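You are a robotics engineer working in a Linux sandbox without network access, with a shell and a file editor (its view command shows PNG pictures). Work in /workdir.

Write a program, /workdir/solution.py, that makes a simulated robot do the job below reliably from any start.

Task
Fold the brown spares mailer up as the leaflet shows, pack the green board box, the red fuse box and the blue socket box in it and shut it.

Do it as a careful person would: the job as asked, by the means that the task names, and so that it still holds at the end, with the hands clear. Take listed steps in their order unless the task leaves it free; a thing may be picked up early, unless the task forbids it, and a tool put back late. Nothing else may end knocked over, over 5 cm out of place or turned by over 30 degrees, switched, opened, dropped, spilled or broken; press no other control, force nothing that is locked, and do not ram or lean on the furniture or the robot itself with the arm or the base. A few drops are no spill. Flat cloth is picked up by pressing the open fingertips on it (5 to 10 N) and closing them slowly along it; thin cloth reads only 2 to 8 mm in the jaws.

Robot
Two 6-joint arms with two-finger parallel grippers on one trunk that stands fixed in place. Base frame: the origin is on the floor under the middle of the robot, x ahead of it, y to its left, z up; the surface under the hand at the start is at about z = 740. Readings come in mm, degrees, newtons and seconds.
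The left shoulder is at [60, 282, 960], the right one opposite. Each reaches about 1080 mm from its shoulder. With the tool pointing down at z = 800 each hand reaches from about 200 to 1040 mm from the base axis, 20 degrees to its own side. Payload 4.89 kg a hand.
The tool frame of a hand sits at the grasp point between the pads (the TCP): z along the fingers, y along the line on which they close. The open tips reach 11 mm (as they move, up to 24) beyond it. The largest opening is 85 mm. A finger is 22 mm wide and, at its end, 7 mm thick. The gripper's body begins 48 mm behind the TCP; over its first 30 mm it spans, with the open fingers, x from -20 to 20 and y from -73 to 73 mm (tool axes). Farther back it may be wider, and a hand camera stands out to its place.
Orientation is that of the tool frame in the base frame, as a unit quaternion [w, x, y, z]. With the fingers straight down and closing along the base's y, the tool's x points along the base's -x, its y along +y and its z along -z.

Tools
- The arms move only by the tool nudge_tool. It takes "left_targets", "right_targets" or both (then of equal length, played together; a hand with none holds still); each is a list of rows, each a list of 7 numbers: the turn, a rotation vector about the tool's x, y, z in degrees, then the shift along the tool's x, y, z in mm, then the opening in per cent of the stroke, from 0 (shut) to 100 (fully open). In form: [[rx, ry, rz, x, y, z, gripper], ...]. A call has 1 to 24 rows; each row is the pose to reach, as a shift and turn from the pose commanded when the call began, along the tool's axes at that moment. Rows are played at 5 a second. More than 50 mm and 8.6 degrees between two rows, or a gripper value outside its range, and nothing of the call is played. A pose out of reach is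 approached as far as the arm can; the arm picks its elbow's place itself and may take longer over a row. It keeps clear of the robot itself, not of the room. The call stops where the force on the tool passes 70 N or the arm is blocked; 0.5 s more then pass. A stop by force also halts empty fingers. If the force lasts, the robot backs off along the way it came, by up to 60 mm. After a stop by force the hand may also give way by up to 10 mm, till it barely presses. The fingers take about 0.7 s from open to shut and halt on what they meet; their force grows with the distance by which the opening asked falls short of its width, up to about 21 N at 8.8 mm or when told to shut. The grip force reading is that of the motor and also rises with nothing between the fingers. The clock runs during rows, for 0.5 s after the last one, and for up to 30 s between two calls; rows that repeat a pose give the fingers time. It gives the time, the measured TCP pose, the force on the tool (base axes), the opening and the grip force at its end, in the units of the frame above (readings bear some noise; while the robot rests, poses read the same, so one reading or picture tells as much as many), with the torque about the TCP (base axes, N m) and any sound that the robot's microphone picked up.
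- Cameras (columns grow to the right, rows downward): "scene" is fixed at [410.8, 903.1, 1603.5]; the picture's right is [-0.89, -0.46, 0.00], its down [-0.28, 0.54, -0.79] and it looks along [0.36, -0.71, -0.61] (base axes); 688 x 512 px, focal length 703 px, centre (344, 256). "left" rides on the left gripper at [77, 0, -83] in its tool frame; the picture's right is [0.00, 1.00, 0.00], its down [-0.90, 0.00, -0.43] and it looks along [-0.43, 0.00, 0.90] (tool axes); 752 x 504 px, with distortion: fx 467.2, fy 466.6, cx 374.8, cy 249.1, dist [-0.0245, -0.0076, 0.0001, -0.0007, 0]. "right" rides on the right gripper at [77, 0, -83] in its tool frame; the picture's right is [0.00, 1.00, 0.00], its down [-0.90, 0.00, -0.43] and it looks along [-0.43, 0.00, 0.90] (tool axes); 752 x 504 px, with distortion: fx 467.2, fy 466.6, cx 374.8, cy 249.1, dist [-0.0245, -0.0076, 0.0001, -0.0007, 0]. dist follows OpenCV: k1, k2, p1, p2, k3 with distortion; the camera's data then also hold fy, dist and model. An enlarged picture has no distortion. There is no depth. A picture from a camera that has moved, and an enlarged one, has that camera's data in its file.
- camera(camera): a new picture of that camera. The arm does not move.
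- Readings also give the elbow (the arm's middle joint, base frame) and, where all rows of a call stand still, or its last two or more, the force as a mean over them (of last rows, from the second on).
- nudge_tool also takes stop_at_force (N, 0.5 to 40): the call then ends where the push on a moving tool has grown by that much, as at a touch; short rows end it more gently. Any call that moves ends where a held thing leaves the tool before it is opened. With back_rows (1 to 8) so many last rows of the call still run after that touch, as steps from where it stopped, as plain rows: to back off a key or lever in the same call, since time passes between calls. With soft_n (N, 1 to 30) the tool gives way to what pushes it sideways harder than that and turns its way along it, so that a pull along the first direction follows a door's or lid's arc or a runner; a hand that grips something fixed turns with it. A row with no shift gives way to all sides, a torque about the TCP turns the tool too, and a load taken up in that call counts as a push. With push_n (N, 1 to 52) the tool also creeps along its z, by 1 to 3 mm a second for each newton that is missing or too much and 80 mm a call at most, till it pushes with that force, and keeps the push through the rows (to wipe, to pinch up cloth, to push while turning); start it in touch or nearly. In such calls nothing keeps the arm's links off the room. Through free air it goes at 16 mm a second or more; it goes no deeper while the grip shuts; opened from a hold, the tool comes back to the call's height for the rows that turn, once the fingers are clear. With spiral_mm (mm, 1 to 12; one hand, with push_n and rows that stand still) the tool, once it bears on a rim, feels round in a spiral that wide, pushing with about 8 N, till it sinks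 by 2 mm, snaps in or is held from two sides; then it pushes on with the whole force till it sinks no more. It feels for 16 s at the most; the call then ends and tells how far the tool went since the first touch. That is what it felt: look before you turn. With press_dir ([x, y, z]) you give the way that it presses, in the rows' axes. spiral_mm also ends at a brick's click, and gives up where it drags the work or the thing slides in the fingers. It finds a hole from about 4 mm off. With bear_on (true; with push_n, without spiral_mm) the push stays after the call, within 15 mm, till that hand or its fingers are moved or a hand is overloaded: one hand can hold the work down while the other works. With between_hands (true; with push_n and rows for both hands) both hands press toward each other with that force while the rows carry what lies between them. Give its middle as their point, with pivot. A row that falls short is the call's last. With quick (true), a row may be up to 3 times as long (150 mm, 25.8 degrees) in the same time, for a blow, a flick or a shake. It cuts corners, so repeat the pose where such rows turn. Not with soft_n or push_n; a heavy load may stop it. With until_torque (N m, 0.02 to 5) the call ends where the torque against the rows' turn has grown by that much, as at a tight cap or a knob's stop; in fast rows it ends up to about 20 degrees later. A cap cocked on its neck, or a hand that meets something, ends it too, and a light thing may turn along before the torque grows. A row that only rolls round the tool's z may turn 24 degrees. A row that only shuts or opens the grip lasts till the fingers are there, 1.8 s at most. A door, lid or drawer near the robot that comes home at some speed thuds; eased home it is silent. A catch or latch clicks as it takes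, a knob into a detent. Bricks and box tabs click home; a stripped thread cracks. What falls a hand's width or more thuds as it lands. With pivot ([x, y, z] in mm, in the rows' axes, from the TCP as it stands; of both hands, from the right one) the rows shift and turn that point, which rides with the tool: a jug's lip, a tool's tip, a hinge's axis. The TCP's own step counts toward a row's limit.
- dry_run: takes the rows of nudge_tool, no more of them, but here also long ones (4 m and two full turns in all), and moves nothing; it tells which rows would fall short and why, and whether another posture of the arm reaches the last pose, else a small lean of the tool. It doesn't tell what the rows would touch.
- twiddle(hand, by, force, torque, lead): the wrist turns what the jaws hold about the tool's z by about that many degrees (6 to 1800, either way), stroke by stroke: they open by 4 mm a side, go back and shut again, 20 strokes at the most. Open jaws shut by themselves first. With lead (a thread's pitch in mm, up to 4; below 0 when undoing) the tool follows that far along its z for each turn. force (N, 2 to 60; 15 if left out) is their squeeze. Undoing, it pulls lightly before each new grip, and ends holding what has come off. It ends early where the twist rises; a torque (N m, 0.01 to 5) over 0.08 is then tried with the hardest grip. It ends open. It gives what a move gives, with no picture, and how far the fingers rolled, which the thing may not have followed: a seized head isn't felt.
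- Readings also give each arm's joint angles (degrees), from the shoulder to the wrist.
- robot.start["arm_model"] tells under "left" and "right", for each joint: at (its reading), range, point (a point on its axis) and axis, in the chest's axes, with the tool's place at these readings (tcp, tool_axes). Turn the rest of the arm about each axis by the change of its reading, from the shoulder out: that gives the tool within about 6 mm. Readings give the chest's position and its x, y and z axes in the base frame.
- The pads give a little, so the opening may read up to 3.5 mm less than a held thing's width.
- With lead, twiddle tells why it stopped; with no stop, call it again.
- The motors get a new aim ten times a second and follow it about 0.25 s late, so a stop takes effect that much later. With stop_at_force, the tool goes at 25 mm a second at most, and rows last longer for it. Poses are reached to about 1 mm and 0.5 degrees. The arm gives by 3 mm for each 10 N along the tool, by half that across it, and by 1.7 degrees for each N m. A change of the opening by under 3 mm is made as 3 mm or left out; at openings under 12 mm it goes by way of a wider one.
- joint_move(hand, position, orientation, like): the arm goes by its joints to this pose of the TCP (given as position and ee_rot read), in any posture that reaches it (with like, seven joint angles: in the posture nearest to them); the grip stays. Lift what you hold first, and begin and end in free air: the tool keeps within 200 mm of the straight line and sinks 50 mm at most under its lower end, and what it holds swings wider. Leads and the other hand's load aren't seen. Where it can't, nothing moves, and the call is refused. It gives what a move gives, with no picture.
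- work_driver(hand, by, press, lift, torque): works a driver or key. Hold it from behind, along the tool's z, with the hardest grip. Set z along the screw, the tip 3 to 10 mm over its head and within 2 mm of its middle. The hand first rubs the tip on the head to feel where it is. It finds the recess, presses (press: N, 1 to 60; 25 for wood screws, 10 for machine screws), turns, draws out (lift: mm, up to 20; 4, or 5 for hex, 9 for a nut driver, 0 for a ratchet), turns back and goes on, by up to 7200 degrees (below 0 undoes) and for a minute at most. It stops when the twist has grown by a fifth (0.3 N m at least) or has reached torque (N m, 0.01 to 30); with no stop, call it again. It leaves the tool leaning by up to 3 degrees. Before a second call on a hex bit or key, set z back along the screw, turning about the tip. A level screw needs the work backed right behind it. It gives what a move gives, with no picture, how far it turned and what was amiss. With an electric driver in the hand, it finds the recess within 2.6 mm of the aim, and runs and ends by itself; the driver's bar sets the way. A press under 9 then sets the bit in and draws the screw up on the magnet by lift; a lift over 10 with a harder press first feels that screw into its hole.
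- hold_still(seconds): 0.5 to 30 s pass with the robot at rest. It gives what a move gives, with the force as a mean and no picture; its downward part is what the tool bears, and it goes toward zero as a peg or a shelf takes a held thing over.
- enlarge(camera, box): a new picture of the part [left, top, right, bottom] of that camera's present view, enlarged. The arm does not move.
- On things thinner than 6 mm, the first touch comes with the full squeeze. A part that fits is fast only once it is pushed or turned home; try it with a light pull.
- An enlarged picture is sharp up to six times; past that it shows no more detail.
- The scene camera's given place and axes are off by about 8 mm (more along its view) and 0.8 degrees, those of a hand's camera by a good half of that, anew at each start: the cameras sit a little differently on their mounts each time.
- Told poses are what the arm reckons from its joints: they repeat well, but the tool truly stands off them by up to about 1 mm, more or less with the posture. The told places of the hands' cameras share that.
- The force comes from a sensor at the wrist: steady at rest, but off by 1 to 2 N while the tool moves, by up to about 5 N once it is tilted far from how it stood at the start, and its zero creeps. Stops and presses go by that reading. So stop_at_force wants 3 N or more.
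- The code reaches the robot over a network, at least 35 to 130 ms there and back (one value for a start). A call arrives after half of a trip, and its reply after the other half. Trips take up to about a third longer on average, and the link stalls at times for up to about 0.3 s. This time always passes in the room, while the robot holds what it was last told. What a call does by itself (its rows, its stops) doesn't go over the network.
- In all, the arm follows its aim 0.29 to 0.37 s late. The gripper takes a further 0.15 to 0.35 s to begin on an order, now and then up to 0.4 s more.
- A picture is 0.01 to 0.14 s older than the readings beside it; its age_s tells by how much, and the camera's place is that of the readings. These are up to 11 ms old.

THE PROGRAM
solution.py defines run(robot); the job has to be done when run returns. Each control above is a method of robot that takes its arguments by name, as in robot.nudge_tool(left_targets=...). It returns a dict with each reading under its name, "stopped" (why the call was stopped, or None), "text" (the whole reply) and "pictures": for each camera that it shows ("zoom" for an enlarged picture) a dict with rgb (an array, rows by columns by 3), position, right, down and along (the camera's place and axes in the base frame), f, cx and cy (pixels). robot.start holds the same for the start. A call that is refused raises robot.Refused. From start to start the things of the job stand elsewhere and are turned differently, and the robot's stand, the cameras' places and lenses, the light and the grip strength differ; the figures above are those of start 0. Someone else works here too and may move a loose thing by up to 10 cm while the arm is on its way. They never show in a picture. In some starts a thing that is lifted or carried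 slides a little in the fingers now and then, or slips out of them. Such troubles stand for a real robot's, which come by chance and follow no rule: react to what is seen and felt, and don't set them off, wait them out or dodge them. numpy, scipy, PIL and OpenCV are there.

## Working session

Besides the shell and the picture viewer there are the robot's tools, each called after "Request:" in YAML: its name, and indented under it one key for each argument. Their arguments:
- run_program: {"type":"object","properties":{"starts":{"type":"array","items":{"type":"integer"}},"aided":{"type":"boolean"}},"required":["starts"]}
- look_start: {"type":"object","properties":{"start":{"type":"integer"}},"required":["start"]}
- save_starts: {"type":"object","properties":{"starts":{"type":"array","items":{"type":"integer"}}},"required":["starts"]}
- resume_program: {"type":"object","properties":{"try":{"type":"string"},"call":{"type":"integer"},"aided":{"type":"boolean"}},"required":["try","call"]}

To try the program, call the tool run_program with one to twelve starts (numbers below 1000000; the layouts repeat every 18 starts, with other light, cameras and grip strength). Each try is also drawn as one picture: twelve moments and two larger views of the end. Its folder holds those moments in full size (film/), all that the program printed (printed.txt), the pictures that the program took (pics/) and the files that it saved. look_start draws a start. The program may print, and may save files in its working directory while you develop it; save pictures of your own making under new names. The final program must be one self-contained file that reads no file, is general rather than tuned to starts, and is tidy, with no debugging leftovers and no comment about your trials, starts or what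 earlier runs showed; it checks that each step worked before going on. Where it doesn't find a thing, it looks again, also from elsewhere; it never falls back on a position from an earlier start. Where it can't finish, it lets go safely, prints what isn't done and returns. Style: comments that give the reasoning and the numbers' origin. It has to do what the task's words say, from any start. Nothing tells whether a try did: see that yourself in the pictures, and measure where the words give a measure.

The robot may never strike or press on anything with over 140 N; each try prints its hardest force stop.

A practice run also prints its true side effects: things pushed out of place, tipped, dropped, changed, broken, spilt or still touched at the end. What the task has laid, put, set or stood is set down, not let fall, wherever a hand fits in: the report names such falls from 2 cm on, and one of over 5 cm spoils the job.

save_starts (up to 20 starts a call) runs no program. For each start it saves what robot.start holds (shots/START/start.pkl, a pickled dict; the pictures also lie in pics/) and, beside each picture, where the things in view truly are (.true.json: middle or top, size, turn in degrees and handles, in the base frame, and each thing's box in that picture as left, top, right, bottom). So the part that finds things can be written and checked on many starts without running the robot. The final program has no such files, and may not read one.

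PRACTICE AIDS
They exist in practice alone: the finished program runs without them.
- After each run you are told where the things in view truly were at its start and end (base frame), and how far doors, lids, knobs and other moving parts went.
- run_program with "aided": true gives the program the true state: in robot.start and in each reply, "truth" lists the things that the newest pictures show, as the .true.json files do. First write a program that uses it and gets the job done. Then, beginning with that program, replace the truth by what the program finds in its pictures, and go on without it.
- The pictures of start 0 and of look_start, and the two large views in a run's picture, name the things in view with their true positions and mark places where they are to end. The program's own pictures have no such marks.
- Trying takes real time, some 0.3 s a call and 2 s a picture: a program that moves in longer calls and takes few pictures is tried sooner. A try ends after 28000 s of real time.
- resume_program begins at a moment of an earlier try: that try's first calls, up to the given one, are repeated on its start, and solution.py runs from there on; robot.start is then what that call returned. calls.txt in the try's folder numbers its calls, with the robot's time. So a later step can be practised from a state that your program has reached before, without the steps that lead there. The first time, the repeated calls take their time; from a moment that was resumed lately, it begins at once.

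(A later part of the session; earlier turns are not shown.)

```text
truly, parts that move: brown spares mailer right wall top turns from 90 (shut) to 0 (open) degrees: 0 at the start, -0.3 to 99.6 on the way, 81.1 at the end; brown spares mailer right inner wall turns from 90 (shut) to 0 (open) degrees: 0 at the start, 0 to 109.1 on the way, 98.2 at the end; brown spares mailer right front ear turns from 90 (shut) to 0 (open) degrees: -0 at the start, -0 to 152.2 on the way, 89.5 at the end; brown spares mailer right outer wall turns from 90 (shut) to 0 (open) degrees: -0 at the start, -0.1 to 90.4 on the way, 89.6 at the end; brown spares mailer right back ear turns from 90 (shut) to 0 (open) degrees: 0 at the start, -5.3 to 143.1 on the way, 89.5 at the end; brown spares mailer front wall turns from 90 (shut) to 0 (open) degrees: 0 at the start, -0.2 to 131.7 on the way, 89.2 at the end; brown spares mailer tuck flap turns from 90 (shut) to 0 (open) degrees: -0 at the start, -0 to 115.8 on the way, 88.3 at the end; brown spares mailer back wall turns from 90 (shut) to 0 (open) degrees: -0 at the start, -0.4 to 138.2 on the way, 91.2 at the end
The mailer is folded, packed and shut.

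start 313: the program ran to its end; ended at 743 s after 324 calls; force stops 0; side effects: none; picture: runs/065_start313/film.png
truly, at the start (base frame, mm): brown spares mailer middle [792.0, 195.0, 741.0], turned -30.0 degrees; green board box middle [1047.0, 430.0, 748.0], turned -93.0 degrees; brown spares mailer inside top [794.0, 198.0, 743.0], turned -30.0 degrees; red fuse box middle [786.0, -29.0, 748.0], turned -153.0 degrees; blue socket box middle [988.0, -50.0, 748.0], turned -15.0 degrees; brown spares mailer left lid wing middle [787.0, 393.0, 741.0], turned to 0.0 degrees (shut 90.0, open 0.0); brown spares mailer left back ear middle [736.0, 324.0, 741.0], turned to 0.0 degrees (shut 90.0, open 0.0); brown spares mailer left inner wall middle [627.0, 292.0, 741.0], turned to -0.0 degrees (shut 90.0, open 0.0); brown spares mailer left wall top middle [656.0, 275.0, 741.0], turned to -0.0 degrees (shut 90.0, open 0.0); brown spares mailer left outer wall middle [685.0, 258.0, 741.0], turned to -0.0 degrees (shut 90.0, open 0.0); brown spares mailer lid middle [877.0, 339.0, 741.0], turned to -0.0 degrees (shut 90.0, open 0.0); brown spares mailer back wall middle [835.0, 268.0, 741.0], turned to -0.0 degrees (shut 90.0, open 0.0); brown spares mailer left front ear middle [652.0, 181.0, 741.0], turned to -0.0 degrees (shut 90.0, open 0.0); brown spares mailer tuck flap middle [917.0, 408.0, 741.0], turned to -0.0 degrees (shut 90.0, open 0.0); brown spares mailer front wall middle [749.0, 122.0, 741.0], turned to 0.0 degrees (shut 90.0, open 0.0); brown spares mailer right lid wing middle [967.0, 287.0, 741.0], turned to 0.0 degrees (shut 90.0, open 0.0)
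truly, at the end (base frame, mm): brown spares mailer left wall top middle [707.0, 95.0, 803.0], turned to 81.2 degrees (shut 90.0, open 0.0); brown spares mailer right wall top middle [717.0, -85.0, 803.0], turned to 80.5 degrees (shut 90.0, open 0.0); brown spares mailer left lid wing middle [708.0, 84.0, 778.0], turned to 97.7 degrees (shut 90.0, open 0.0); brown spares mailer left outer wall middle [706.0, 98.0, 772.0], turned to 89.6 degrees (shut 90.0, open 0.0); brown spares mailer left inner wall middle [707.0, 91.0, 774.0], turned to 98.0 degrees (shut 90.0, open 0.0); brown spares mailer right lid wing middle [718.0, -75.0, 778.0], turned to 96.8 degrees (shut 90.0, open 0.0); brown spares mailer right outer wall middle [717.0, -89.0, 772.0], turned to 89.6 degrees (shut 90.0, open 0.0); brown spares mailer right inner wall middle [717.0, -82.0, 774.0], turned to 98.8 degrees (shut 90.0, open 0.0); brown spares mailer lid middle [712.0, 5.0, 800.0], turned to 91.4 degrees (shut 90.0, open 0.0); brown spares mailer front wall middle [658.0, 1.0, 772.0], turned to 89.3 degrees (shut 90.0, open 0.0); brown spares mailer tuck flap middle [661.0, 2.0, 771.0], turned to 88.2 degrees (shut 90.0, open 0.0); brown spares mailer back wall middle [765.0, 8.0, 772.0], turned to 91.1 degrees (shut 90.0, open 0.0)
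truly, parts that move: brown spares mailer left lid wing turns from 90 (shut) to 0 (open) degrees: 0 at the start, 0 to 164.4 on the way, 97.7 at the end; brown spares mailer left back ear turns from 90 (shut) to 0 (open) degrees: 0 at the start, -1.2 to 143.9 on the way, 89.5 at the end; brown spares mailer left inner wall turns from 90 (shut) to 0 (open) degrees: -0 at the start, -0 to 109.4 on the way, 98 at the end; brown spares mailer left wall top turns from 90 (shut) to 0 (open) degrees: -0 at the start, -0 to 98.8 on the way, 81.2 at the end; brown spares mailer left outer wall turns from 90 (shut) to 0 (open) degrees: -0 at the start, -0 to 90.4 on the way, 89.6 at the end; brown spares mailer lid turns from 90 (shut) to 0 (open) degrees: -0 at the start, -0.7 to 91.4 on the way, 91.4 at the end; brown spares mailer back wall turns from 90 (shut) to 0 (open) degrees: -0 at the start, -0.3 to 91.3 on the way, 91.1 at the end; brown spares mailer left front ear turns from 90 (shut) to 0 (open) degrees: -0 at the start, -1.6 to 153.3 on the way, 89.5 at the end
The mailer is folded, packed and shut.

start 314: the program ran to its end; ended at 677 s after 304 calls; force stops 0; side effects: none; picture: runs/065_start314/film.png
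truly, at the start (base frame, mm): brown spares mailer middle [763.0, 98.0, 741.0], turned -99.0 degrees; green board box middle [911.0, 307.0, 748.0], turned 147.0 degrees; brown spares mailer inside top [767.0, 97.0, 743.0], turned -99.0 degrees; red fuse box middle [989.0, -91.0, 748.0], turned 147.0 degrees; blue socket box middle [1018.0, -252.0, 748.0], turned -13.0 degrees; brown spares mailer left front ear middle [699.0, 223.0, 741.0], turned to -0.0 degrees (shut 90.0, open 0.0); brown spares mailer front wall middle [680.0, 111.0, 741.0], turned to 0.0 degrees (shut 90.0, open 0.0); brown spares mailer left outer wall middle [782.0, 221.0, 741.0], turned to -0.0 degrees (shut 90.0, open 0.0); brown spares mailer left wall top middle [788.0, 254.0, 741.0], turned to 0.0 degrees (shut 90.0, open 0.0); brown spares mailer left inner wall middle [793.0, 287.0, 741.0], turned to 0.0 degrees (shut 90.0, open 0.0); brown spares mailer right front ear middle [663.0, -1.0, 741.0], turned to -0.0 degrees (shut 90.0, open 0.0); brown spares mailer right inner wall middle [733.0, -91.0, 741.0], turned to 0.0 degrees (shut 90.0, open 0.0); brown spares mailer right wall top middle [738.0, -58.0, 741.0], turned to 0.0 degrees (shut 90.0, open 0.0); brown spares mailer right outer wall middle [743.0, -24.0, 741.0], turned to -0.0 degrees (shut 90.0, open 0.0); brown spares mailer left back ear middle [863.0, 197.0, 741.0], turned to 0.0 degrees (shut 90.0, open 0.0); brown spares mailer back wall middle [846.0, 85.0, 741.0], turned to -0.0 degrees (shut 90.0, open 0.0)
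truly, at the end (base frame, mm): brown spares mailer left wall top middle [656.0, 92.0, 803.0], turned to 81.3 degrees (shut 90.0, open 0.0); brown spares mailer right wall top middle [658.0, -88.0, 803.0], turned to 81.1 degrees (shut 90.0, open 0.0); brown spares mailer left lid wing middle [657.0, 81.0, 778.0], turned to 97.6 degrees (shut 90.0, open 0.0); brown spares mailer right lid wing middle [659.0, -78.0, 778.0], turned to 96.7 degrees (shut 90.0, open 0.0); brown spares mailer left outer wall middle [656.0, 95.0, 772.0], turned to 89.6 degrees (shut 90.0, open 0.0); brown spares mailer right outer wall middle [658.0, -92.0, 772.0], turned to 89.6 degrees (shut 90.0, open 0.0); brown spares mailer left inner wall middle [656.0, 88.0, 774.0], turned to 98.0 degrees (shut 90.0, open 0.0); brown spares mailer right inner wall middle [658.0, -85.0, 774.0], turned to 98.1 degrees (shut 90.0, open 0.0); brown spares mailer lid middle [657.0, 2.0, 800.0], turned to 91.3 degrees (shut 90.0, open 0.0); brown spares mailer front wall middle [603.0, 1.0, 772.0], turned to 89.2 degrees (shut 90.0, open 0.0); brown spares mailer tuck flap middle [606.0, 1.0, 771.0], turned to 88.3 degrees (shut 90.0, open 0.0); brown spares mailer back wall middle [710.0, 3.0, 772.0], turned to 91.2 degrees (shut 90.0, open 0.0)
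truly, parts that move: brown spares mailer left front ear turns from 90 (shut) to 0 (open) degrees: -0 at the start, -0 to 150.5 on the way, 89.5 at the end; brown spares mailer front wall turns from 90 (shut) to 0 (open) degrees: 0 at the start, -0.3 to 133.6 on the way, 89.2 at the end; brown spares mailer left outer wall turns from 90 (shut) to 0 (open) degrees: -0 at the start, -0 to 90.4 on the way, 89.6 at the end; brown spares mailer left wall top turns from 90 (shut) to 0 (open) degrees: 0 at the start, 0 to 99.6 on the way, 81.3 at the end; brown spares mailer left inner wall turns from 90 (shut) to 0 (open) degrees: 0 at the start, 0 to 109.2 on the way, 98 at the end; brown spares mailer right front ear turns from 90 (shut) to 0 (open) degrees: -0 at the start, -0 to 154.2 on the way, 89.5 at the end; brown spares mailer right inner wall turns from 90 (shut) to 0 (open) degrees: 0 at the start, 0 to 109 on the way, 98.1 at the end; brown spares mailer right wall top turns from 90 (shut) to 0 (open) degrees: 0 at the start, -0.3 to 99 on the way, 81.1 at the end
The mailer is folded, packed and shut.

start 315: the program ran to its end; ended at 795 s after 360 calls; force stops 0; side effects: none; picture: runs/065_start315/film.png
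truly, at the start (base frame, mm): brown spares mailer middle [675.0, 4.0, 741.0], turned -85.0 degrees; green board box middle [927.0, 263.0, 748.0], turned 43.0 degrees; brown spares mailer inside top [679.0, 4.0, 743.0], turned -85.0 degrees; red fuse box middle [874.0, -230.0, 748.0], turned 3.0 degrees; blue socket box middle [783.0, -346.0, 748.0], turned 179.0 degrees; brown spares mailer right inner wall middle [690.0, -187.0, 741.0], turned to 0.0 degrees (shut 90.0, open 0.0); brown spares mailer right wall top middle [687.0, -154.0, 741.0], turned to 0.0 degrees (shut 90.0, open 0.0); brown spares mailer right front ear middle [601.0, -116.0, 741.0], turned to -0.0 degrees (shut 90.0, open 0.0); brown spares mailer right outer wall middle [684.0, -120.0, 741.0], turned to -0.0 degrees (shut 90.0, open 0.0); brown spares mailer right back ear middle [767.0, -103.0, 741.0], turned to 0.0 degrees (shut 90.0, open 0.0); brown spares mailer left front ear middle [583.0, 111.0, 741.0], turned to -0.0 degrees (shut 90.0, open 0.0); brown spares mailer left inner wall middle [660.0, 194.0, 741.0], turned to 0.0 degrees (shut 90.0, open 0.0); brown spares mailer left wall top middle [662.0, 161.0, 741.0], turned to 0.0 degrees (shut 90.0, open 0.0); brown spares mailer front wall middle [591.0, -3.0, 741.0], turned to -0.0 degrees (shut 90.0, open 0.0); brown spares mailer left outer wall middle [665.0, 127.0, 741.0], turned to -0.0 degrees (shut 90.0, open 0.0); brown spares mailer right lid wing middle [850.0, -87.0, 741.0], turned to 0.0 degrees (shut 90.0, open 0.0)
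truly, at the end (base frame, mm): brown spares mailer right wall top middle [657.0, -94.0, 803.0], turned to 80.4 degrees (shut 90.0, open 0.0); brown spares mailer left wall top middle [656.0, 86.0, 803.0], turned to 82.5 degrees (shut 90.0, open 0.0); brown spares mailer right lid wing middle [658.0, -83.0, 778.0], turned to 97.5 degrees (shut 90.0, open 0.0); brown spares mailer left lid wing middle [657.0, 75.0, 778.0], turned to 97.2 degrees (shut 90.0, open 0.0); brown spares mailer right outer wall middle [657.0, -97.0, 772.0], turned to 89.6 degrees (shut 90.0, open 0.0); brown spares mailer left outer wall middle [656.0, 90.0, 772.0], turned to 89.6 degrees (shut 90.0, open 0.0); brown spares mailer right inner wall middle [657.0, -90.0, 774.0], turned to 98.8 degrees (shut 90.0, open 0.0); brown spares mailer left inner wall middle [656.0, 83.0, 773.0], turned to 96.7 degrees (shut 90.0, open 0.0); brown spares mailer lid middle [657.0, -4.0, 800.0], turned to 91.3 degrees (shut 90.0, open 0.0); brown spares mailer back wall middle [710.0, -3.0, 772.0], turned to 91.2 degrees (shut 90.0, open 0.0); brown spares mailer front wall middle [602.0, -4.0, 772.0], turned to 89.2 degrees (shut 90.0, open 0.0); brown spares mailer tuck flap middle [605.0, -4.0, 771.0], turned to 88.3 degrees (shut 90.0, open 0.0)
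truly, parts that move: brown spares mailer right inner wall turns from 90 (shut) to 0 (open) degrees: 0 at the start, 0 to 109.1 on the way, 98.8 at the end; brown spares mailer right wall top turns from 90 (shut) to 0 (open) degrees: 0 at the start, -0.4 to 99.7 on the way, 80.4 at the end; brown spares mailer right front ear turns from 90 (shut) to 0 (open) degrees: -0 at the start, -0.4 to 152.7 on the way, 89.5 at the end; brown spares mailer right outer wall turns from 90 (shut) to 0 (open) degrees: -0 at the start, -0 to 90.4 on the way, 89.6 at the end; brown spares mailer right back ear turns from 90 (shut) to 0 (open) degrees: 0 at the start, -5.3 to 142.1 on the way, 89.5 at the end; brown spares mailer left front ear turns from 90 (shut) to 0 (open) degrees: -0 at the start, -0.4 to 152 on the way, 89.5 at the end; brown spares mailer left inner wall turns from 90 (shut) to 0 (open) degrees: 0 at the start, 0 to 109.2 on the way, 96.7 at the end; brown spares mailer left wall top turns from 90 (shut) to 0 (open) degrees: 0 at the start, 0 to 99.7 on the way, 82.5 at the end
The mailer is folded, packed and shut.

start 5006: the program ran to its end; ended at 749 s after 311 calls; force stops 0; side effects: none; picture: runs/065_start5006/film.png
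truly, at the start (base frame, mm): brown spares mailer middle [860.0, 87.0, 741.0], turned 97.0 degrees; green board box middle [985.0, 328.0, 748.0], turned -1.0 degrees; brown spares mailer inside top [856.0, 87.0, 743.0], turned 97.0 degrees; red fuse box middle [761.0, -225.0, 748.0], turned 147.0 degrees; blue socket box middle [850.0, -287.0, 748.0], turned -143.0 degrees; brown spares mailer right lid wing middle [682.0, 172.0, 741.0], turned to 0.0 degrees (shut 90.0, open 0.0); brown spares mailer tuck flap middle [615.0, 59.0, 741.0], turned to -0.0 degrees (shut 90.0, open 0.0); brown spares mailer lid middle [694.0, 68.0, 741.0], turned to -0.0 degrees (shut 90.0, open 0.0); brown spares mailer right back ear middle [765.0, 191.0, 741.0], turned to 0.0 degrees (shut 90.0, open 0.0); brown spares mailer left lid wing middle [706.0, -36.0, 741.0], turned to 0.0 degrees (shut 90.0, open 0.0); brown spares mailer back wall middle [776.0, 78.0, 741.0], turned to -0.0 degrees (shut 90.0, open 0.0); brown spares mailer left back ear middle [791.0, -35.0, 741.0], turned to 0.0 degrees (shut 90.0, open 0.0); brown spares mailer right outer wall middle [846.0, 210.0, 741.0], turned to -0.0 degrees (shut 90.0, open 0.0); brown spares mailer right wall top middle [842.0, 244.0, 741.0], turned to 0.0 degrees (shut 90.0, open 0.0); brown spares mailer right inner wall middle [839.0, 277.0, 741.0], turned to 0.0 degrees (shut 90.0, open 0.0); brown spares mailer left inner wall middle [882.0, -103.0, 741.0], turned to 0.0 degrees (shut 90.0, open 0.0)
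truly, at the end (base frame, mm): brown spares mailer left wall top middle [647.0, 150.0, 803.0], turned to 81.6 degrees (shut 90.0, open 0.0); brown spares mailer right wall top middle [646.0, -30.0, 803.0], turned to 81.9 degrees (shut 90.0, open 0.0); brown spares mailer left lid wing middle [648.0, 139.0, 778.0], turned to 98.6 degrees (shut 90.0, open 0.0); brown spares mailer left outer wall middle [647.0, 153.0, 772.0], turned to 89.6 degrees (shut 90.0, open 0.0); brown spares mailer right lid wing middle [647.0, -20.0, 778.0], turned to 96.2 degrees (shut 90.0, open 0.0); brown spares mailer left inner wall middle [647.0, 146.0, 774.0], turned to 97.6 degrees (shut 90.0, open 0.0); brown spares mailer right outer wall middle [646.0, -34.0, 772.0], turned to 89.6 degrees (shut 90.0, open 0.0); brown spares mailer right inner wall middle [646.0, -26.0, 773.0], turned to 97.4 degrees (shut 90.0, open 0.0); brown spares mailer lid middle [647.0, 60.0, 800.0], turned to 91.3 degrees (shut 90.0, open 0.0); brown spares mailer back wall middle [700.0, 59.0, 772.0], turned to 91.2 degrees (shut 90.0, open 0.0); brown spares mailer front wall middle [592.0, 60.0, 772.0], turned to 89.2 degrees (shut 90.0, open 0.0); brown spares mailer tuck flap middle [595.0, 60.0, 771.0], turned to 88.3 degrees (shut 90.0, open 0.0)
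truly, parts that move: brown spares mailer right lid wing turns from 90 (shut) to 0 (open) degrees: 0 at the start, 0 to 161.9 on the way, 96.2 at the end; brown spares mailer tuck flap turns from 90 (shut) to 0 (open) degrees: -0 at the start, -0 to 115.9 on the way, 88.3 at the end; brown spares mailer lid turns from 90 (shut) to 0 (open) degrees: -0 at the start, -0.4 to 91.3 on the way, 91.3 at the end; brown spares mailer right back ear turns from 90 (shut) to 0 (open) degrees: 0 at the start, -1.2 to 143 on the way, 89.5 at the end; brown spares mailer left lid wing turns from 90 (shut) to 0 (open) degrees: 0 at the start, 0 to 166.2 on the way, 98.6 at the end; brown spares mailer back wall turns from 90 (shut) to 0 (open) degrees: -0 at the start, -0.4 to 91.3 on the way, 91.2 at the end; brown spares mailer left back ear turns from 90 (shut) to 0 (open) degrees: 0 at the start, -5.1 to 146.3 on the way, 89.5 at the end; brown spares mailer right outer wall turns from 90 (shut) to 0 (open) degrees: -0 at the start, -0 to 90.3 on the way, 89.6 at the end
The mailer is folded, packed and shut.

start 7021: the program ran to its end; ended at 702 s after 296 calls; force stops 0; side effects: none; picture: runs/065_start7021/film.png
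truly, at the start (base frame, mm): brown spares mailer middle [819.0, 4.0, 741.0], turned 64.0 degrees; green board box middle [960.0, 376.0, 748.0], turned -15.0 degrees; brown spares mailer inside top [816.0, 5.0, 743.0], turned 64.0 degrees; red fuse box middle [876.0, -273.0, 748.0], turned 96.0 degrees; blue socket box middle [1006.0, -285.0, 748.0], turned -73.0 degrees; brown spares mailer right lid wing middle [715.0, 171.0, 741.0], turned to 0.0 degrees (shut 90.0, open 0.0); brown spares mailer right back ear middle [795.0, 142.0, 741.0], turned to 0.0 degrees (shut 90.0, open 0.0); brown spares mailer left inner wall middle [735.0, -168.0, 741.0], turned to 0.0 degrees (shut 90.0, open 0.0); brown spares mailer tuck flap middle [598.0, 113.0, 741.0], turned to -0.0 degrees (shut 90.0, open 0.0); brown spares mailer left wall top middle [749.0, -138.0, 741.0], turned to 0.0 degrees (shut 90.0, open 0.0); brown spares mailer lid middle [669.0, 78.0, 741.0], turned to -0.0 degrees (shut 90.0, open 0.0); brown spares mailer left back ear middle [694.0, -62.0, 741.0], turned to 0.0 degrees (shut 90.0, open 0.0); brown spares mailer right inner wall middle [904.0, 175.0, 741.0], turned to 0.0 degrees (shut 90.0, open 0.0); brown spares mailer left outer wall middle [764.0, -108.0, 741.0], turned to -0.0 degrees (shut 90.0, open 0.0); brown spares mailer right wall top middle [889.0, 145.0, 741.0], turned to 0.0 degrees (shut 90.0, open 0.0); brown spares mailer left lid wing middle [623.0, -16.0, 741.0], turned to 0.0 degrees (shut 90.0, open 0.0)
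truly, at the end (base frame, mm): brown spares mailer middle [665.0, -1.0, 741.0], turned -91.0 degrees; green board box middle [667.0, 37.0, 751.0], turned -1.0 degrees; red fuse box middle [639.0, -36.0, 751.0], turned 89.0 degrees; brown spares mailer left lid wing middle [663.0, 78.0, 815.0], turned to 97.9 degrees (shut 90.0, open 0.0); brown spares mailer right lid wing middle [661.0, -80.0, 815.0], turned to 97.2 degrees (shut 90.0, open 0.0); brown spares mailer tuck flap middle [606.0, 0.0, 858.0], turned to 46.9 degrees (shut 90.0, open 0.0); brown spares mailer left wall top middle [666.0, 89.0, 803.0], turned to 81.7 degrees (shut 90.0, open 0.0); brown spares mailer right wall top middle [663.0, -91.0, 803.0], turned to 81.3 degrees (shut 90.0, open 0.0); brown spares mailer lid middle [675.0, -1.0, 833.0], turned to 53.3 degrees (shut 90.0, open 0.0); brown spares mailer left outer wall middle [666.0, 92.0, 772.0], turned to 89.6 degrees (shut 90.0, open 0.0); brown spares mailer right outer wall middle [663.0, -95.0, 772.0], turned to 89.6 degrees (shut 90.0, open 0.0); brown spares mailer left inner wall middle [666.0, 85.0, 774.0], turned to 97.5 degrees (shut 90.0, open 0.0); brown spares mailer right inner wall middle [664.0, -88.0, 774.0], turned to 98.0 degrees (shut 90.0, open 0.0); brown spares mailer front wall middle [611.0, 0.0, 772.0], turned to 90.9 degrees (shut 90.0, open 0.0); brown spares mailer back wall middle [718.0, -2.0, 772.0], turned to 91.1 degrees (shut 90.0, open 0.0)
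truly, parts that move: brown spares mailer right lid wing turns from 90 (shut) to 0 (open) degrees: 0 at the start, 0 to 164.1 on the way, 97.2 at the end; brown spares mailer right back ear turns from 90 (shut) to 0 (open) degrees: 0 at the start, -5.2 to 142.6 on the way, 89.5 at the end; brown spares mailer left inner wall turns from 90 (shut) to 0 (open) degrees: 0 at the start, 0 to 109.1 on the way, 97.5 at the end; brown spares mailer tuck flap turns from 90 (shut) to 0 (open) degrees: -0 at the start, -0 to 106.3 on the way, 46.9 at the end; brown spares mailer left wall top turns from 90 (shut) to 0 (open) degrees: 0 at the start, 0 to 99.6 on the way, 81.7 at the end; brown spares mailer lid turns from 90 (shut) to 0 (open) degrees: -0 at the start, -1.1 to 86.4 on the way, 53.3 at the end; brown spares mailer left back ear turns from 90 (shut) to 0 (open) degrees: 0 at the start, -1.2 to 143.3 on the way, 89.5 at the end; brown spares mailer right inner wall turns from 90 (shut) to 0 (open) degrees: 0 at the start, 0 to 109.1 on the way, 98 at the end
Stopped: the tuck does not go in.  Not done: shutting the lid

start 9043: the program ran to its end; ended at 781 s after 324 calls; force stops 0; side effects: none; picture: runs/065_start9043/film.png
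truly, at the start (base frame, mm): brown spares mailer middle [792.0, 195.0, 741.0], turned -30.0 degrees; green board box middle [1047.0, 430.0, 748.0], turned -93.0 degrees; brown spares mailer inside top [794.0, 198.0, 743.0], turned -30.0 degrees; red fuse box middle [786.0, -29.0, 748.0], turned -153.0 degrees; blue socket box middle [988.0, -50.0, 748.0], turned -15.0 degrees; brown spares mailer left inner wall middle [627.0, 292.0, 741.0], turned to -0.0 degrees (shut 90.0, open 0.0); brown spares mailer left wall top middle [656.0, 275.0, 741.0], turned to -0.0 degrees (shut 90.0, open 0.0); brown spares mailer left outer wall middle [685.0, 258.0, 741.0], turned to -0.0 degrees (shut 90.0, open 0.0); brown spares mailer left back ear middle [736.0, 324.0, 741.0], turned to 0.0 degrees (shut 90.0, open 0.0); brown spares mailer left front ear middle [652.0, 181.0, 741.0], turned to -0.0 degrees (shut 90.0, open 0.0); brown spares mailer left lid wing middle [787.0, 393.0, 741.0], turned to 0.0 degrees (shut 90.0, open 0.0); brown spares mailer right front ear middle [848.0, 66.0, 741.0], turned to -0.0 degrees (shut 90.0, open 0.0); brown spares mailer back wall middle [835.0, 268.0, 741.0], turned to -0.0 degrees (shut 90.0, open 0.0); brown spares mailer front wall middle [749.0, 122.0, 741.0], turned to 0.0 degrees (shut 90.0, open 0.0)
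truly, at the end (base frame, mm): brown spares mailer left wall top middle [710.0, 89.0, 803.0], turned to 81.3 degrees (shut 90.0, open 0.0); brown spares mailer right wall top middle [712.0, -92.0, 803.0], turned to 81.1 degrees (shut 90.0, open 0.0); brown spares mailer left lid wing middle [711.0, 78.0, 778.0], turned to 96.4 degrees (shut 90.0, open 0.0); brown spares mailer left outer wall middle [710.0, 92.0, 772.0], turned to 89.6 degrees (shut 90.0, open 0.0); brown spares mailer left inner wall middle [710.0, 85.0, 774.0], turned to 97.9 degrees (shut 90.0, open 0.0); brown spares mailer right lid wing middle [713.0, -80.0, 778.0], turned to 99.1 degrees (shut 90.0, open 0.0); brown spares mailer right outer wall middle [712.0, -95.0, 772.0], turned to 89.6 degrees (shut 90.0, open 0.0); brown spares mailer right inner wall middle [712.0, -88.0, 774.0], turned to 98.2 degrees (shut 90.0, open 0.0); brown spares mailer lid middle [711.0, -1.0, 800.0], turned to 91.4 degrees (shut 90.0, open 0.0); brown spares mailer front wall middle [656.0, -2.0, 772.0], turned to 89.3 degrees (shut 90.0, open 0.0); brown spares mailer tuck flap middle [659.0, -2.0, 771.0], turned to 88.2 degrees (shut 90.0, open 0.0); brown spares mailer back wall middle [764.0, -1.0, 772.0], turned to 91.1 degrees (shut 90.0, open 0.0)
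truly, parts that move: brown spares mailer left inner wall turns from 90 (shut) to 0 (open) degrees: -0 at the start, -0 to 109.5 on the way, 97.9 at the end; brown spares mailer left wall top turns from 90 (shut) to 0 (open) degrees: -0 at the start, -0 to 94.7 on the way, 81.3 at the end; brown spares mailer left outer wall turns from 90 (shut) to 0 (open) degrees: -0 at the start, -0 to 90.4 on the way, 89.6 at the end; brown spares mailer left back ear turns from 90 (shut) to 0 (open) degrees: 0 at the start, -1.2 to 144.2 on the way, 89.5 at the end; brown spares mailer left front ear turns from 90 (shut) to 0 (open) degrees: -0 at the start, -1.7 to 150.7 on the way, 89.5 at the end; brown spares mailer left lid wing turns from 90 (shut) to 0 (open) degrees: 0 at the start, 0 to 161.9 on the way, 96.4 at the end; brown spares mailer right front ear turns from 90 (shut) to 0 (open) degrees: -0 at the start, -1.7 to 153.9 on the way, 89.5 at the end; brown spares mailer back wall turns from 90 (shut) to 0 (open) degrees: -0 at the start, -0.3 to 91.3 on the way, 91.1 at the end
The mailer is folded, packed and shut.

start 12352: the program ran to its end; ended at 647 s after 280 calls; force stops 0; side effects: none; picture: runs/065_start12352/film.png
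truly, at the start (base frame, mm): brown spares mailer middle [728.0, -108.0, 741.0], turned -91.0 degrees; green board box middle [811.0, 345.0, 748.0], turned -120.0 degrees; brown spares mailer inside top [732.0, -108.0, 743.0], turned -91.0 degrees; red fuse box middle [915.0, -387.0, 748.0], turned 154.0 degrees; blue socket box middle [957.0, -276.0, 748.0], turned -110.0 degrees; brown spares mailer right inner wall middle [725.0, -299.0, 741.0], turned to 0.0 degrees (shut 90.0, open 0.0); brown spares mailer right wall top middle [726.0, -266.0, 741.0], turned to 0.0 degrees (shut 90.0, open 0.0); brown spares mailer right front ear middle [643.0, -220.0, 741.0], turned to -0.0 degrees (shut 90.0, open 0.0); brown spares mailer right outer wall middle [726.0, -232.0, 741.0], turned to -0.0 degrees (shut 90.0, open 0.0); brown spares mailer left inner wall middle [731.0, 83.0, 741.0], turned to 0.0 degrees (shut 90.0, open 0.0); brown spares mailer right back ear middle [809.0, -223.0, 741.0], turned to 0.0 degrees (shut 90.0, open 0.0); brown spares mailer left wall top middle [730.0, 50.0, 741.0], turned to 0.0 degrees (shut 90.0, open 0.0); brown spares mailer front wall middle [644.0, -107.0, 741.0], turned to -0.0 degrees (shut 90.0, open 0.0); brown spares mailer left outer wall middle [730.0, 16.0, 741.0], turned to -0.0 degrees (shut 90.0, open 0.0); brown spares mailer left front ear middle [646.0, 7.0, 741.0], turned to -0.0 degrees (shut 90.0, open 0.0); brown spares mailer right lid wing middle [894.0, -215.0, 741.0], turned to 0.0 degrees (shut 90.0, open 0.0)
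truly, at the end (base frame, mm): brown spares mailer right wall top middle [708.0, -91.0, 803.0], turned to 80.2 degrees (shut 90.0, open 0.0); brown spares mailer left wall top middle [710.0, 90.0, 803.0], turned to 80.5 degrees (shut 90.0, open 0.0); brown spares mailer right lid wing middle [709.0, -80.0, 778.0], turned to 96.2 degrees (shut 90.0, open 0.0); brown spares mailer left lid wing middle [711.0, 79.0, 778.0], turned to 96.2 degrees (shut 90.0, open 0.0); brown spares mailer right outer wall middle [707.0, -94.0, 772.0], turned to 89.6 degrees (shut 90.0, open 0.0); brown spares mailer right inner wall middle [708.0, -87.0, 774.0], turned to 99.1 degrees (shut 90.0, open 0.0); brown spares mailer left outer wall middle [710.0, 93.0, 772.0], turned to 89.6 degrees (shut 90.0, open 0.0); brown spares mailer left inner wall middle [710.0, 86.0, 774.0], turned to 98.8 degrees (shut 90.0, open 0.0); brown spares mailer lid middle [709.0, -1.0, 800.0], turned to 91.3 degrees (shut 90.0, open 0.0); brown spares mailer front wall middle [654.0, 0.0, 772.0], turned to 89.2 degrees (shut 90.0, open 0.0); brown spares mailer tuck flap middle [657.0, 0.0, 771.0], turned to 88.3 degrees (shut 90.0, open 0.0); brown spares mailer back wall middle [762.0, -1.0, 772.0], turned to 91.2 degrees (shut 90.0, open 0.0)
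truly, parts that move: brown spares mailer right inner wall turns from 90 (shut) to 0 (open) degrees: 0 at the start, 0 to 108.9 on the way, 99.1 at the end; brown spares mailer right wall top turns from 90 (shut) to 0 (open) degrees: 0 at the start, -0.5 to 99.5 on the way, 80.2 at the end; brown spares mailer right front ear turns from 90 (shut) to 0 (open) degrees: -0 at the start, -2.6 to 151.8 on the way, 89.5 at the end; brown spares mailer right outer wall turns from 90 (shut) to 0 (open) degrees: -0 at the start, -0 to 90.4 on the way, 89.6 at the end; brown spares mailer left inner wall turns from 90 (shut) to 0 (open) degrees: 0 at the start, -0.1 to 110.2 on the way, 98.8 at the end; brown spares mailer right back ear turns from 90 (shut) to 0 (open) degrees: 0 at the start, -5.2 to 142.1 on the way, 89.5 at the end; brown spares mailer left wall top turns from 90 (shut) to 0 (open) degrees: 0 at the start, -0.1 to 91.2 on the way, 80.5 at the end; brown spares mailer front wall turns from 90 (shut) to 0 (open) degrees: -0 at the start, -0.2 to 135.8 on the way, 89.2 at the end
The mailer is folded, packed and shut.

start 20007: the program ran to its end; ended at 610 s after 268 calls; force stops 0; side effects: none; picture: runs/065_start20007/film.png
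truly, at the start (base frame, mm): brown spares mailer middle [675.0, 4.0, 741.0], turned -85.0 degrees; green board box middle [927.0, 263.0, 748.0], turned 43.0 degrees; brown spares mailer inside top [679.0, 4.0, 743.0], turned -85.0 degrees; red fuse box middle [874.0, -230.0, 748.0], turned 3.0 degrees; blue socket box middle [783.0, -346.0, 748.0], turned 179.0 degrees; brown spares mailer right inner wall middle [690.0, -187.0, 741.0], turned to 0.0 degrees (shut 90.0, open 0.0); brown spares mailer right wall top middle [687.0, -154.0, 741.0], turned to 0.0 degrees (shut 90.0, open 0.0); brown spares mailer right outer wall middle [684.0, -120.0, 741.0], turned to -0.0 degrees (shut 90.0, open 0.0); brown spares mailer right front ear middle [601.0, -116.0, 741.0], turned to -0.0 degrees (shut 90.0, open 0.0); brown spares mailer right back ear middle [767.0, -103.0, 741.0], turned to 0.0 degrees (shut 90.0, open 0.0); brown spares mailer left front ear middle [583.0, 111.0, 741.0], turned to -0.0 degrees (shut 90.0, open 0.0); brown spares mailer left inner wall middle [660.0, 194.0, 741.0], turned to 0.0 degrees (shut 90.0, open 0.0); brown spares mailer left wall top middle [662.0, 161.0, 741.0], turned to 0.0 degrees (shut 90.0, open 0.0); brown spares mailer left outer wall middle [665.0, 127.0, 741.0], turned to -0.0 degrees (shut 90.0, open 0.0); brown spares mailer right lid wing middle [850.0, -87.0, 741.0], turned to 0.0 degrees (shut 90.0, open 0.0); brown spares mailer front wall middle [591.0, -3.0, 741.0], turned to -0.0 degrees (shut 90.0, open 0.0)
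truly, at the end (base frame, mm): brown spares mailer left wall top middle [656.0, 93.0, 803.0], turned to 81.7 degrees (shut 90.0, open 0.0); brown spares mailer right wall top middle [655.0, -88.0, 803.0], turned to 80.8 degrees (shut 90.0, open 0.0); brown spares mailer left lid wing middle [657.0, 82.0, 778.0], turned to 96.8 degrees (shut 90.0, open 0.0); brown spares mailer left outer wall middle [656.0, 96.0, 772.0], turned to 89.6 degrees (shut 90.0, open 0.0); brown spares mailer left inner wall middle [656.0, 89.0, 774.0], turned to 97.6 degrees (shut 90.0, open 0.0); brown spares mailer right lid wing middle [656.0, -77.0, 778.0], turned to 97.8 degrees (shut 90.0, open 0.0); brown spares mailer right outer wall middle [655.0, -91.0, 772.0], turned to 89.6 degrees (shut 90.0, open 0.0); brown spares mailer right inner wall middle [655.0, -84.0, 774.0], turned to 98.4 degrees (shut 90.0, open 0.0); brown spares mailer lid middle [656.0, 2.0, 800.0], turned to 91.3 degrees (shut 90.0, open 0.0); brown spares mailer front wall middle [601.0, 3.0, 772.0], turned to 89.2 degrees (shut 90.0, open 0.0); brown spares mailer tuck flap middle [604.0, 3.0, 771.0], turned to 88.3 degrees (shut 90.0, open 0.0); brown spares mailer back wall middle [709.0, 2.0, 772.0], turned to 91.2 degrees (shut 90.0, open 0.0)
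truly, parts that move: brown spares mailer right inner wall turns from 90 (shut) to 0 (open) degrees: 0 at the start, 0 to 107.7 on the way, 98.4 at the end; brown spares mailer right wall top turns from 90 (shut) to 0 (open) degrees: 0 at the start, -0.5 to 99.6 on the way, 80.8 at the end; brown spares mailer right outer wall turns from 90 (shut) to 0 (open) degrees: -0 at the start, -0 to 90.4 on the way, 89.6 at the end; brown spares mailer right front ear turns from 90 (shut) to 0 (open) degrees: -0 at the start, -0 to 155.3 on the way, 89.5 at the end; brown spares mailer right back ear turns from 90 (shut) to 0 (open) degrees: 0 at the start, -5.2 to 139 on the way, 89.5 at the end; brown spares mailer left front ear turns from 90 (shut) to 0 (open) degrees: -0 at the start, -0 to 148.2 on the way, 89.5 at the end; brown spares mailer left inner wall turns from 90 (shut) to 0 (open) degrees: 0 at the start, 0 to 108.8 on the way, 97.6 at the end; brown spares mailer left wall top turns from 90 (shut) to 0 (open) degrees: 0 at the start, 0 to 98.9 on the way, 81.7 at the end
The mailer is folded, packed and shut.

start 31337: the program ran to its end; ended at 771 s after 343 calls; force stops 0; side effects: none; picture: runs/065_start31337/film.png
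truly, at the start (base frame, mm): brown spares mailer middle [723.0, 54.0, 741.0], turned -92.0 degrees; green board box middle [813.0, 402.0, 748.0], turned 35.0 degrees; brown spares mailer inside top [727.0, 54.0, 743.0], turned -92.0 degrees; red fuse box middle [987.0, -73.0, 748.0], turned -172.0 degrees; blue socket box middle [1038.0, -139.0, 748.0], turned -175.0 degrees; brown spares mailer left front ear middle [643.0, 171.0, 741.0], turned to -0.0 degrees (shut 90.0, open 0.0); brown spares mailer left inner wall middle [729.0, 245.0, 741.0], turned to 0.0 degrees (shut 90.0, open 0.0); brown spares mailer left wall top middle [728.0, 212.0, 741.0], turned to 0.0 degrees (shut 90.0, open 0.0); brown spares mailer left outer wall middle [727.0, 178.0, 741.0], turned to -0.0 degrees (shut 90.0, open 0.0); brown spares mailer front wall middle [639.0, 57.0, 741.0], turned to -0.0 degrees (shut 90.0, open 0.0); brown spares mailer right inner wall middle [717.0, -137.0, 741.0], turned to 0.0 degrees (shut 90.0, open 0.0); brown spares mailer right front ear middle [636.0, -57.0, 741.0], turned to -0.0 degrees (shut 90.0, open 0.0); brown spares mailer right wall top middle [718.0, -104.0, 741.0], turned to 0.0 degrees (shut 90.0, open 0.0); brown spares mailer left back ear middle [809.0, 165.0, 741.0], turned to 0.0 degrees (shut 90.0, open 0.0); brown spares mailer right outer wall middle [719.0, -70.0, 741.0], turned to -0.0 degrees (shut 90.0, open 0.0); brown spares mailer back wall middle [807.0, 52.0, 741.0], turned to -0.0 degrees (shut 90.0, open 0.0)
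truly, at the end (base frame, mm): brown spares mailer right wall top middle [704.0, -87.0, 803.0], turned to 80.3 degrees (shut 90.0, open 0.0); brown spares mailer left wall top middle [704.0, 93.0, 803.0], turned to 81.3 degrees (shut 90.0, open 0.0); brown spares mailer right lid wing middle [705.0, -76.0, 778.0], turned to 96.7 degrees (shut 90.0, open 0.0); brown spares mailer left lid wing middle [705.0, 82.0, 778.0], turned to 98.2 degrees (shut 90.0, open 0.0); brown spares mailer right outer wall middle [704.0, -90.0, 772.0], turned to 89.6 degrees (shut 90.0, open 0.0); brown spares mailer left outer wall middle [704.0, 97.0, 772.0], turned to 89.6 degrees (shut 90.0, open 0.0); brown spares mailer right inner wall middle [704.0, -83.0, 774.0], turned to 99.0 degrees (shut 90.0, open 0.0); brown spares mailer left inner wall middle [704.0, 89.0, 774.0], turned to 97.9 degrees (shut 90.0, open 0.0); brown spares mailer lid middle [704.0, 3.0, 800.0], turned to 91.3 degrees (shut 90.0, open 0.0); brown spares mailer back wall middle [757.0, 3.0, 772.0], turned to 91.2 degrees (shut 90.0, open 0.0); brown spares mailer front wall middle [650.0, 3.0, 772.0], turned to 89.2 degrees (shut 90.0, open 0.0); brown spares mailer tuck flap middle [653.0, 3.0, 771.0], turned to 88.3 degrees (shut 90.0, open 0.0)
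truly, parts that move: brown spares mailer left front ear turns from 90 (shut) to 0 (open) degrees: -0 at the start, -0 to 149.3 on the way, 89.5 at the end; brown spares mailer left inner wall turns from 90 (shut) to 0 (open) degrees: 0 at the start, 0 to 107.3 on the way, 97.9 at the end; brown spares mailer left wall top turns from 90 (shut) to 0 (open) degrees: 0 at the start, 0 to 98.3 on the way, 81.3 at the end; brown spares mailer left outer wall turns from 90 (shut) to 0 (open) degrees: -0 at the start, -0 to 90.4 on the way, 89.6 at the end; brown spares mailer front wall turns from 90 (shut) to 0 (open) degrees: -0 at the start, -0.4 to 133.9 on the way, 89.2 at the end; brown spares mailer right inner wall turns from 90 (shut) to 0 (open) degrees: 0 at the start, 0 to 108.5 on the way, 99 at the end; brown spares mailer right front ear turns from 90 (shut) to 0 (open) degrees: -0 at the start, -0 to 156 on the way, 89.5 at the end; brown spares mailer right wall top turns from 90 (shut) to 0 (open) degrees: 0 at the start, -0.3 to 98.4 on the way, 80.3 at the end
The mailer is folded, packed and shut.
```

```bash
cd /workdir; ls; ls runs | tail -20
```

```text
__pycache__
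dev
pics
runs
shots
solution.py
start0
064_start304
064_start305
064_start306
064_start307
064_start308
064_start309
064_start316
064_start317
065_start12352
065_start20007
065_start310
065_start311
065_start312
065_start313
065_start31337
065_start314
065_start315
065_start5006
065_start7021
065_start9043
```

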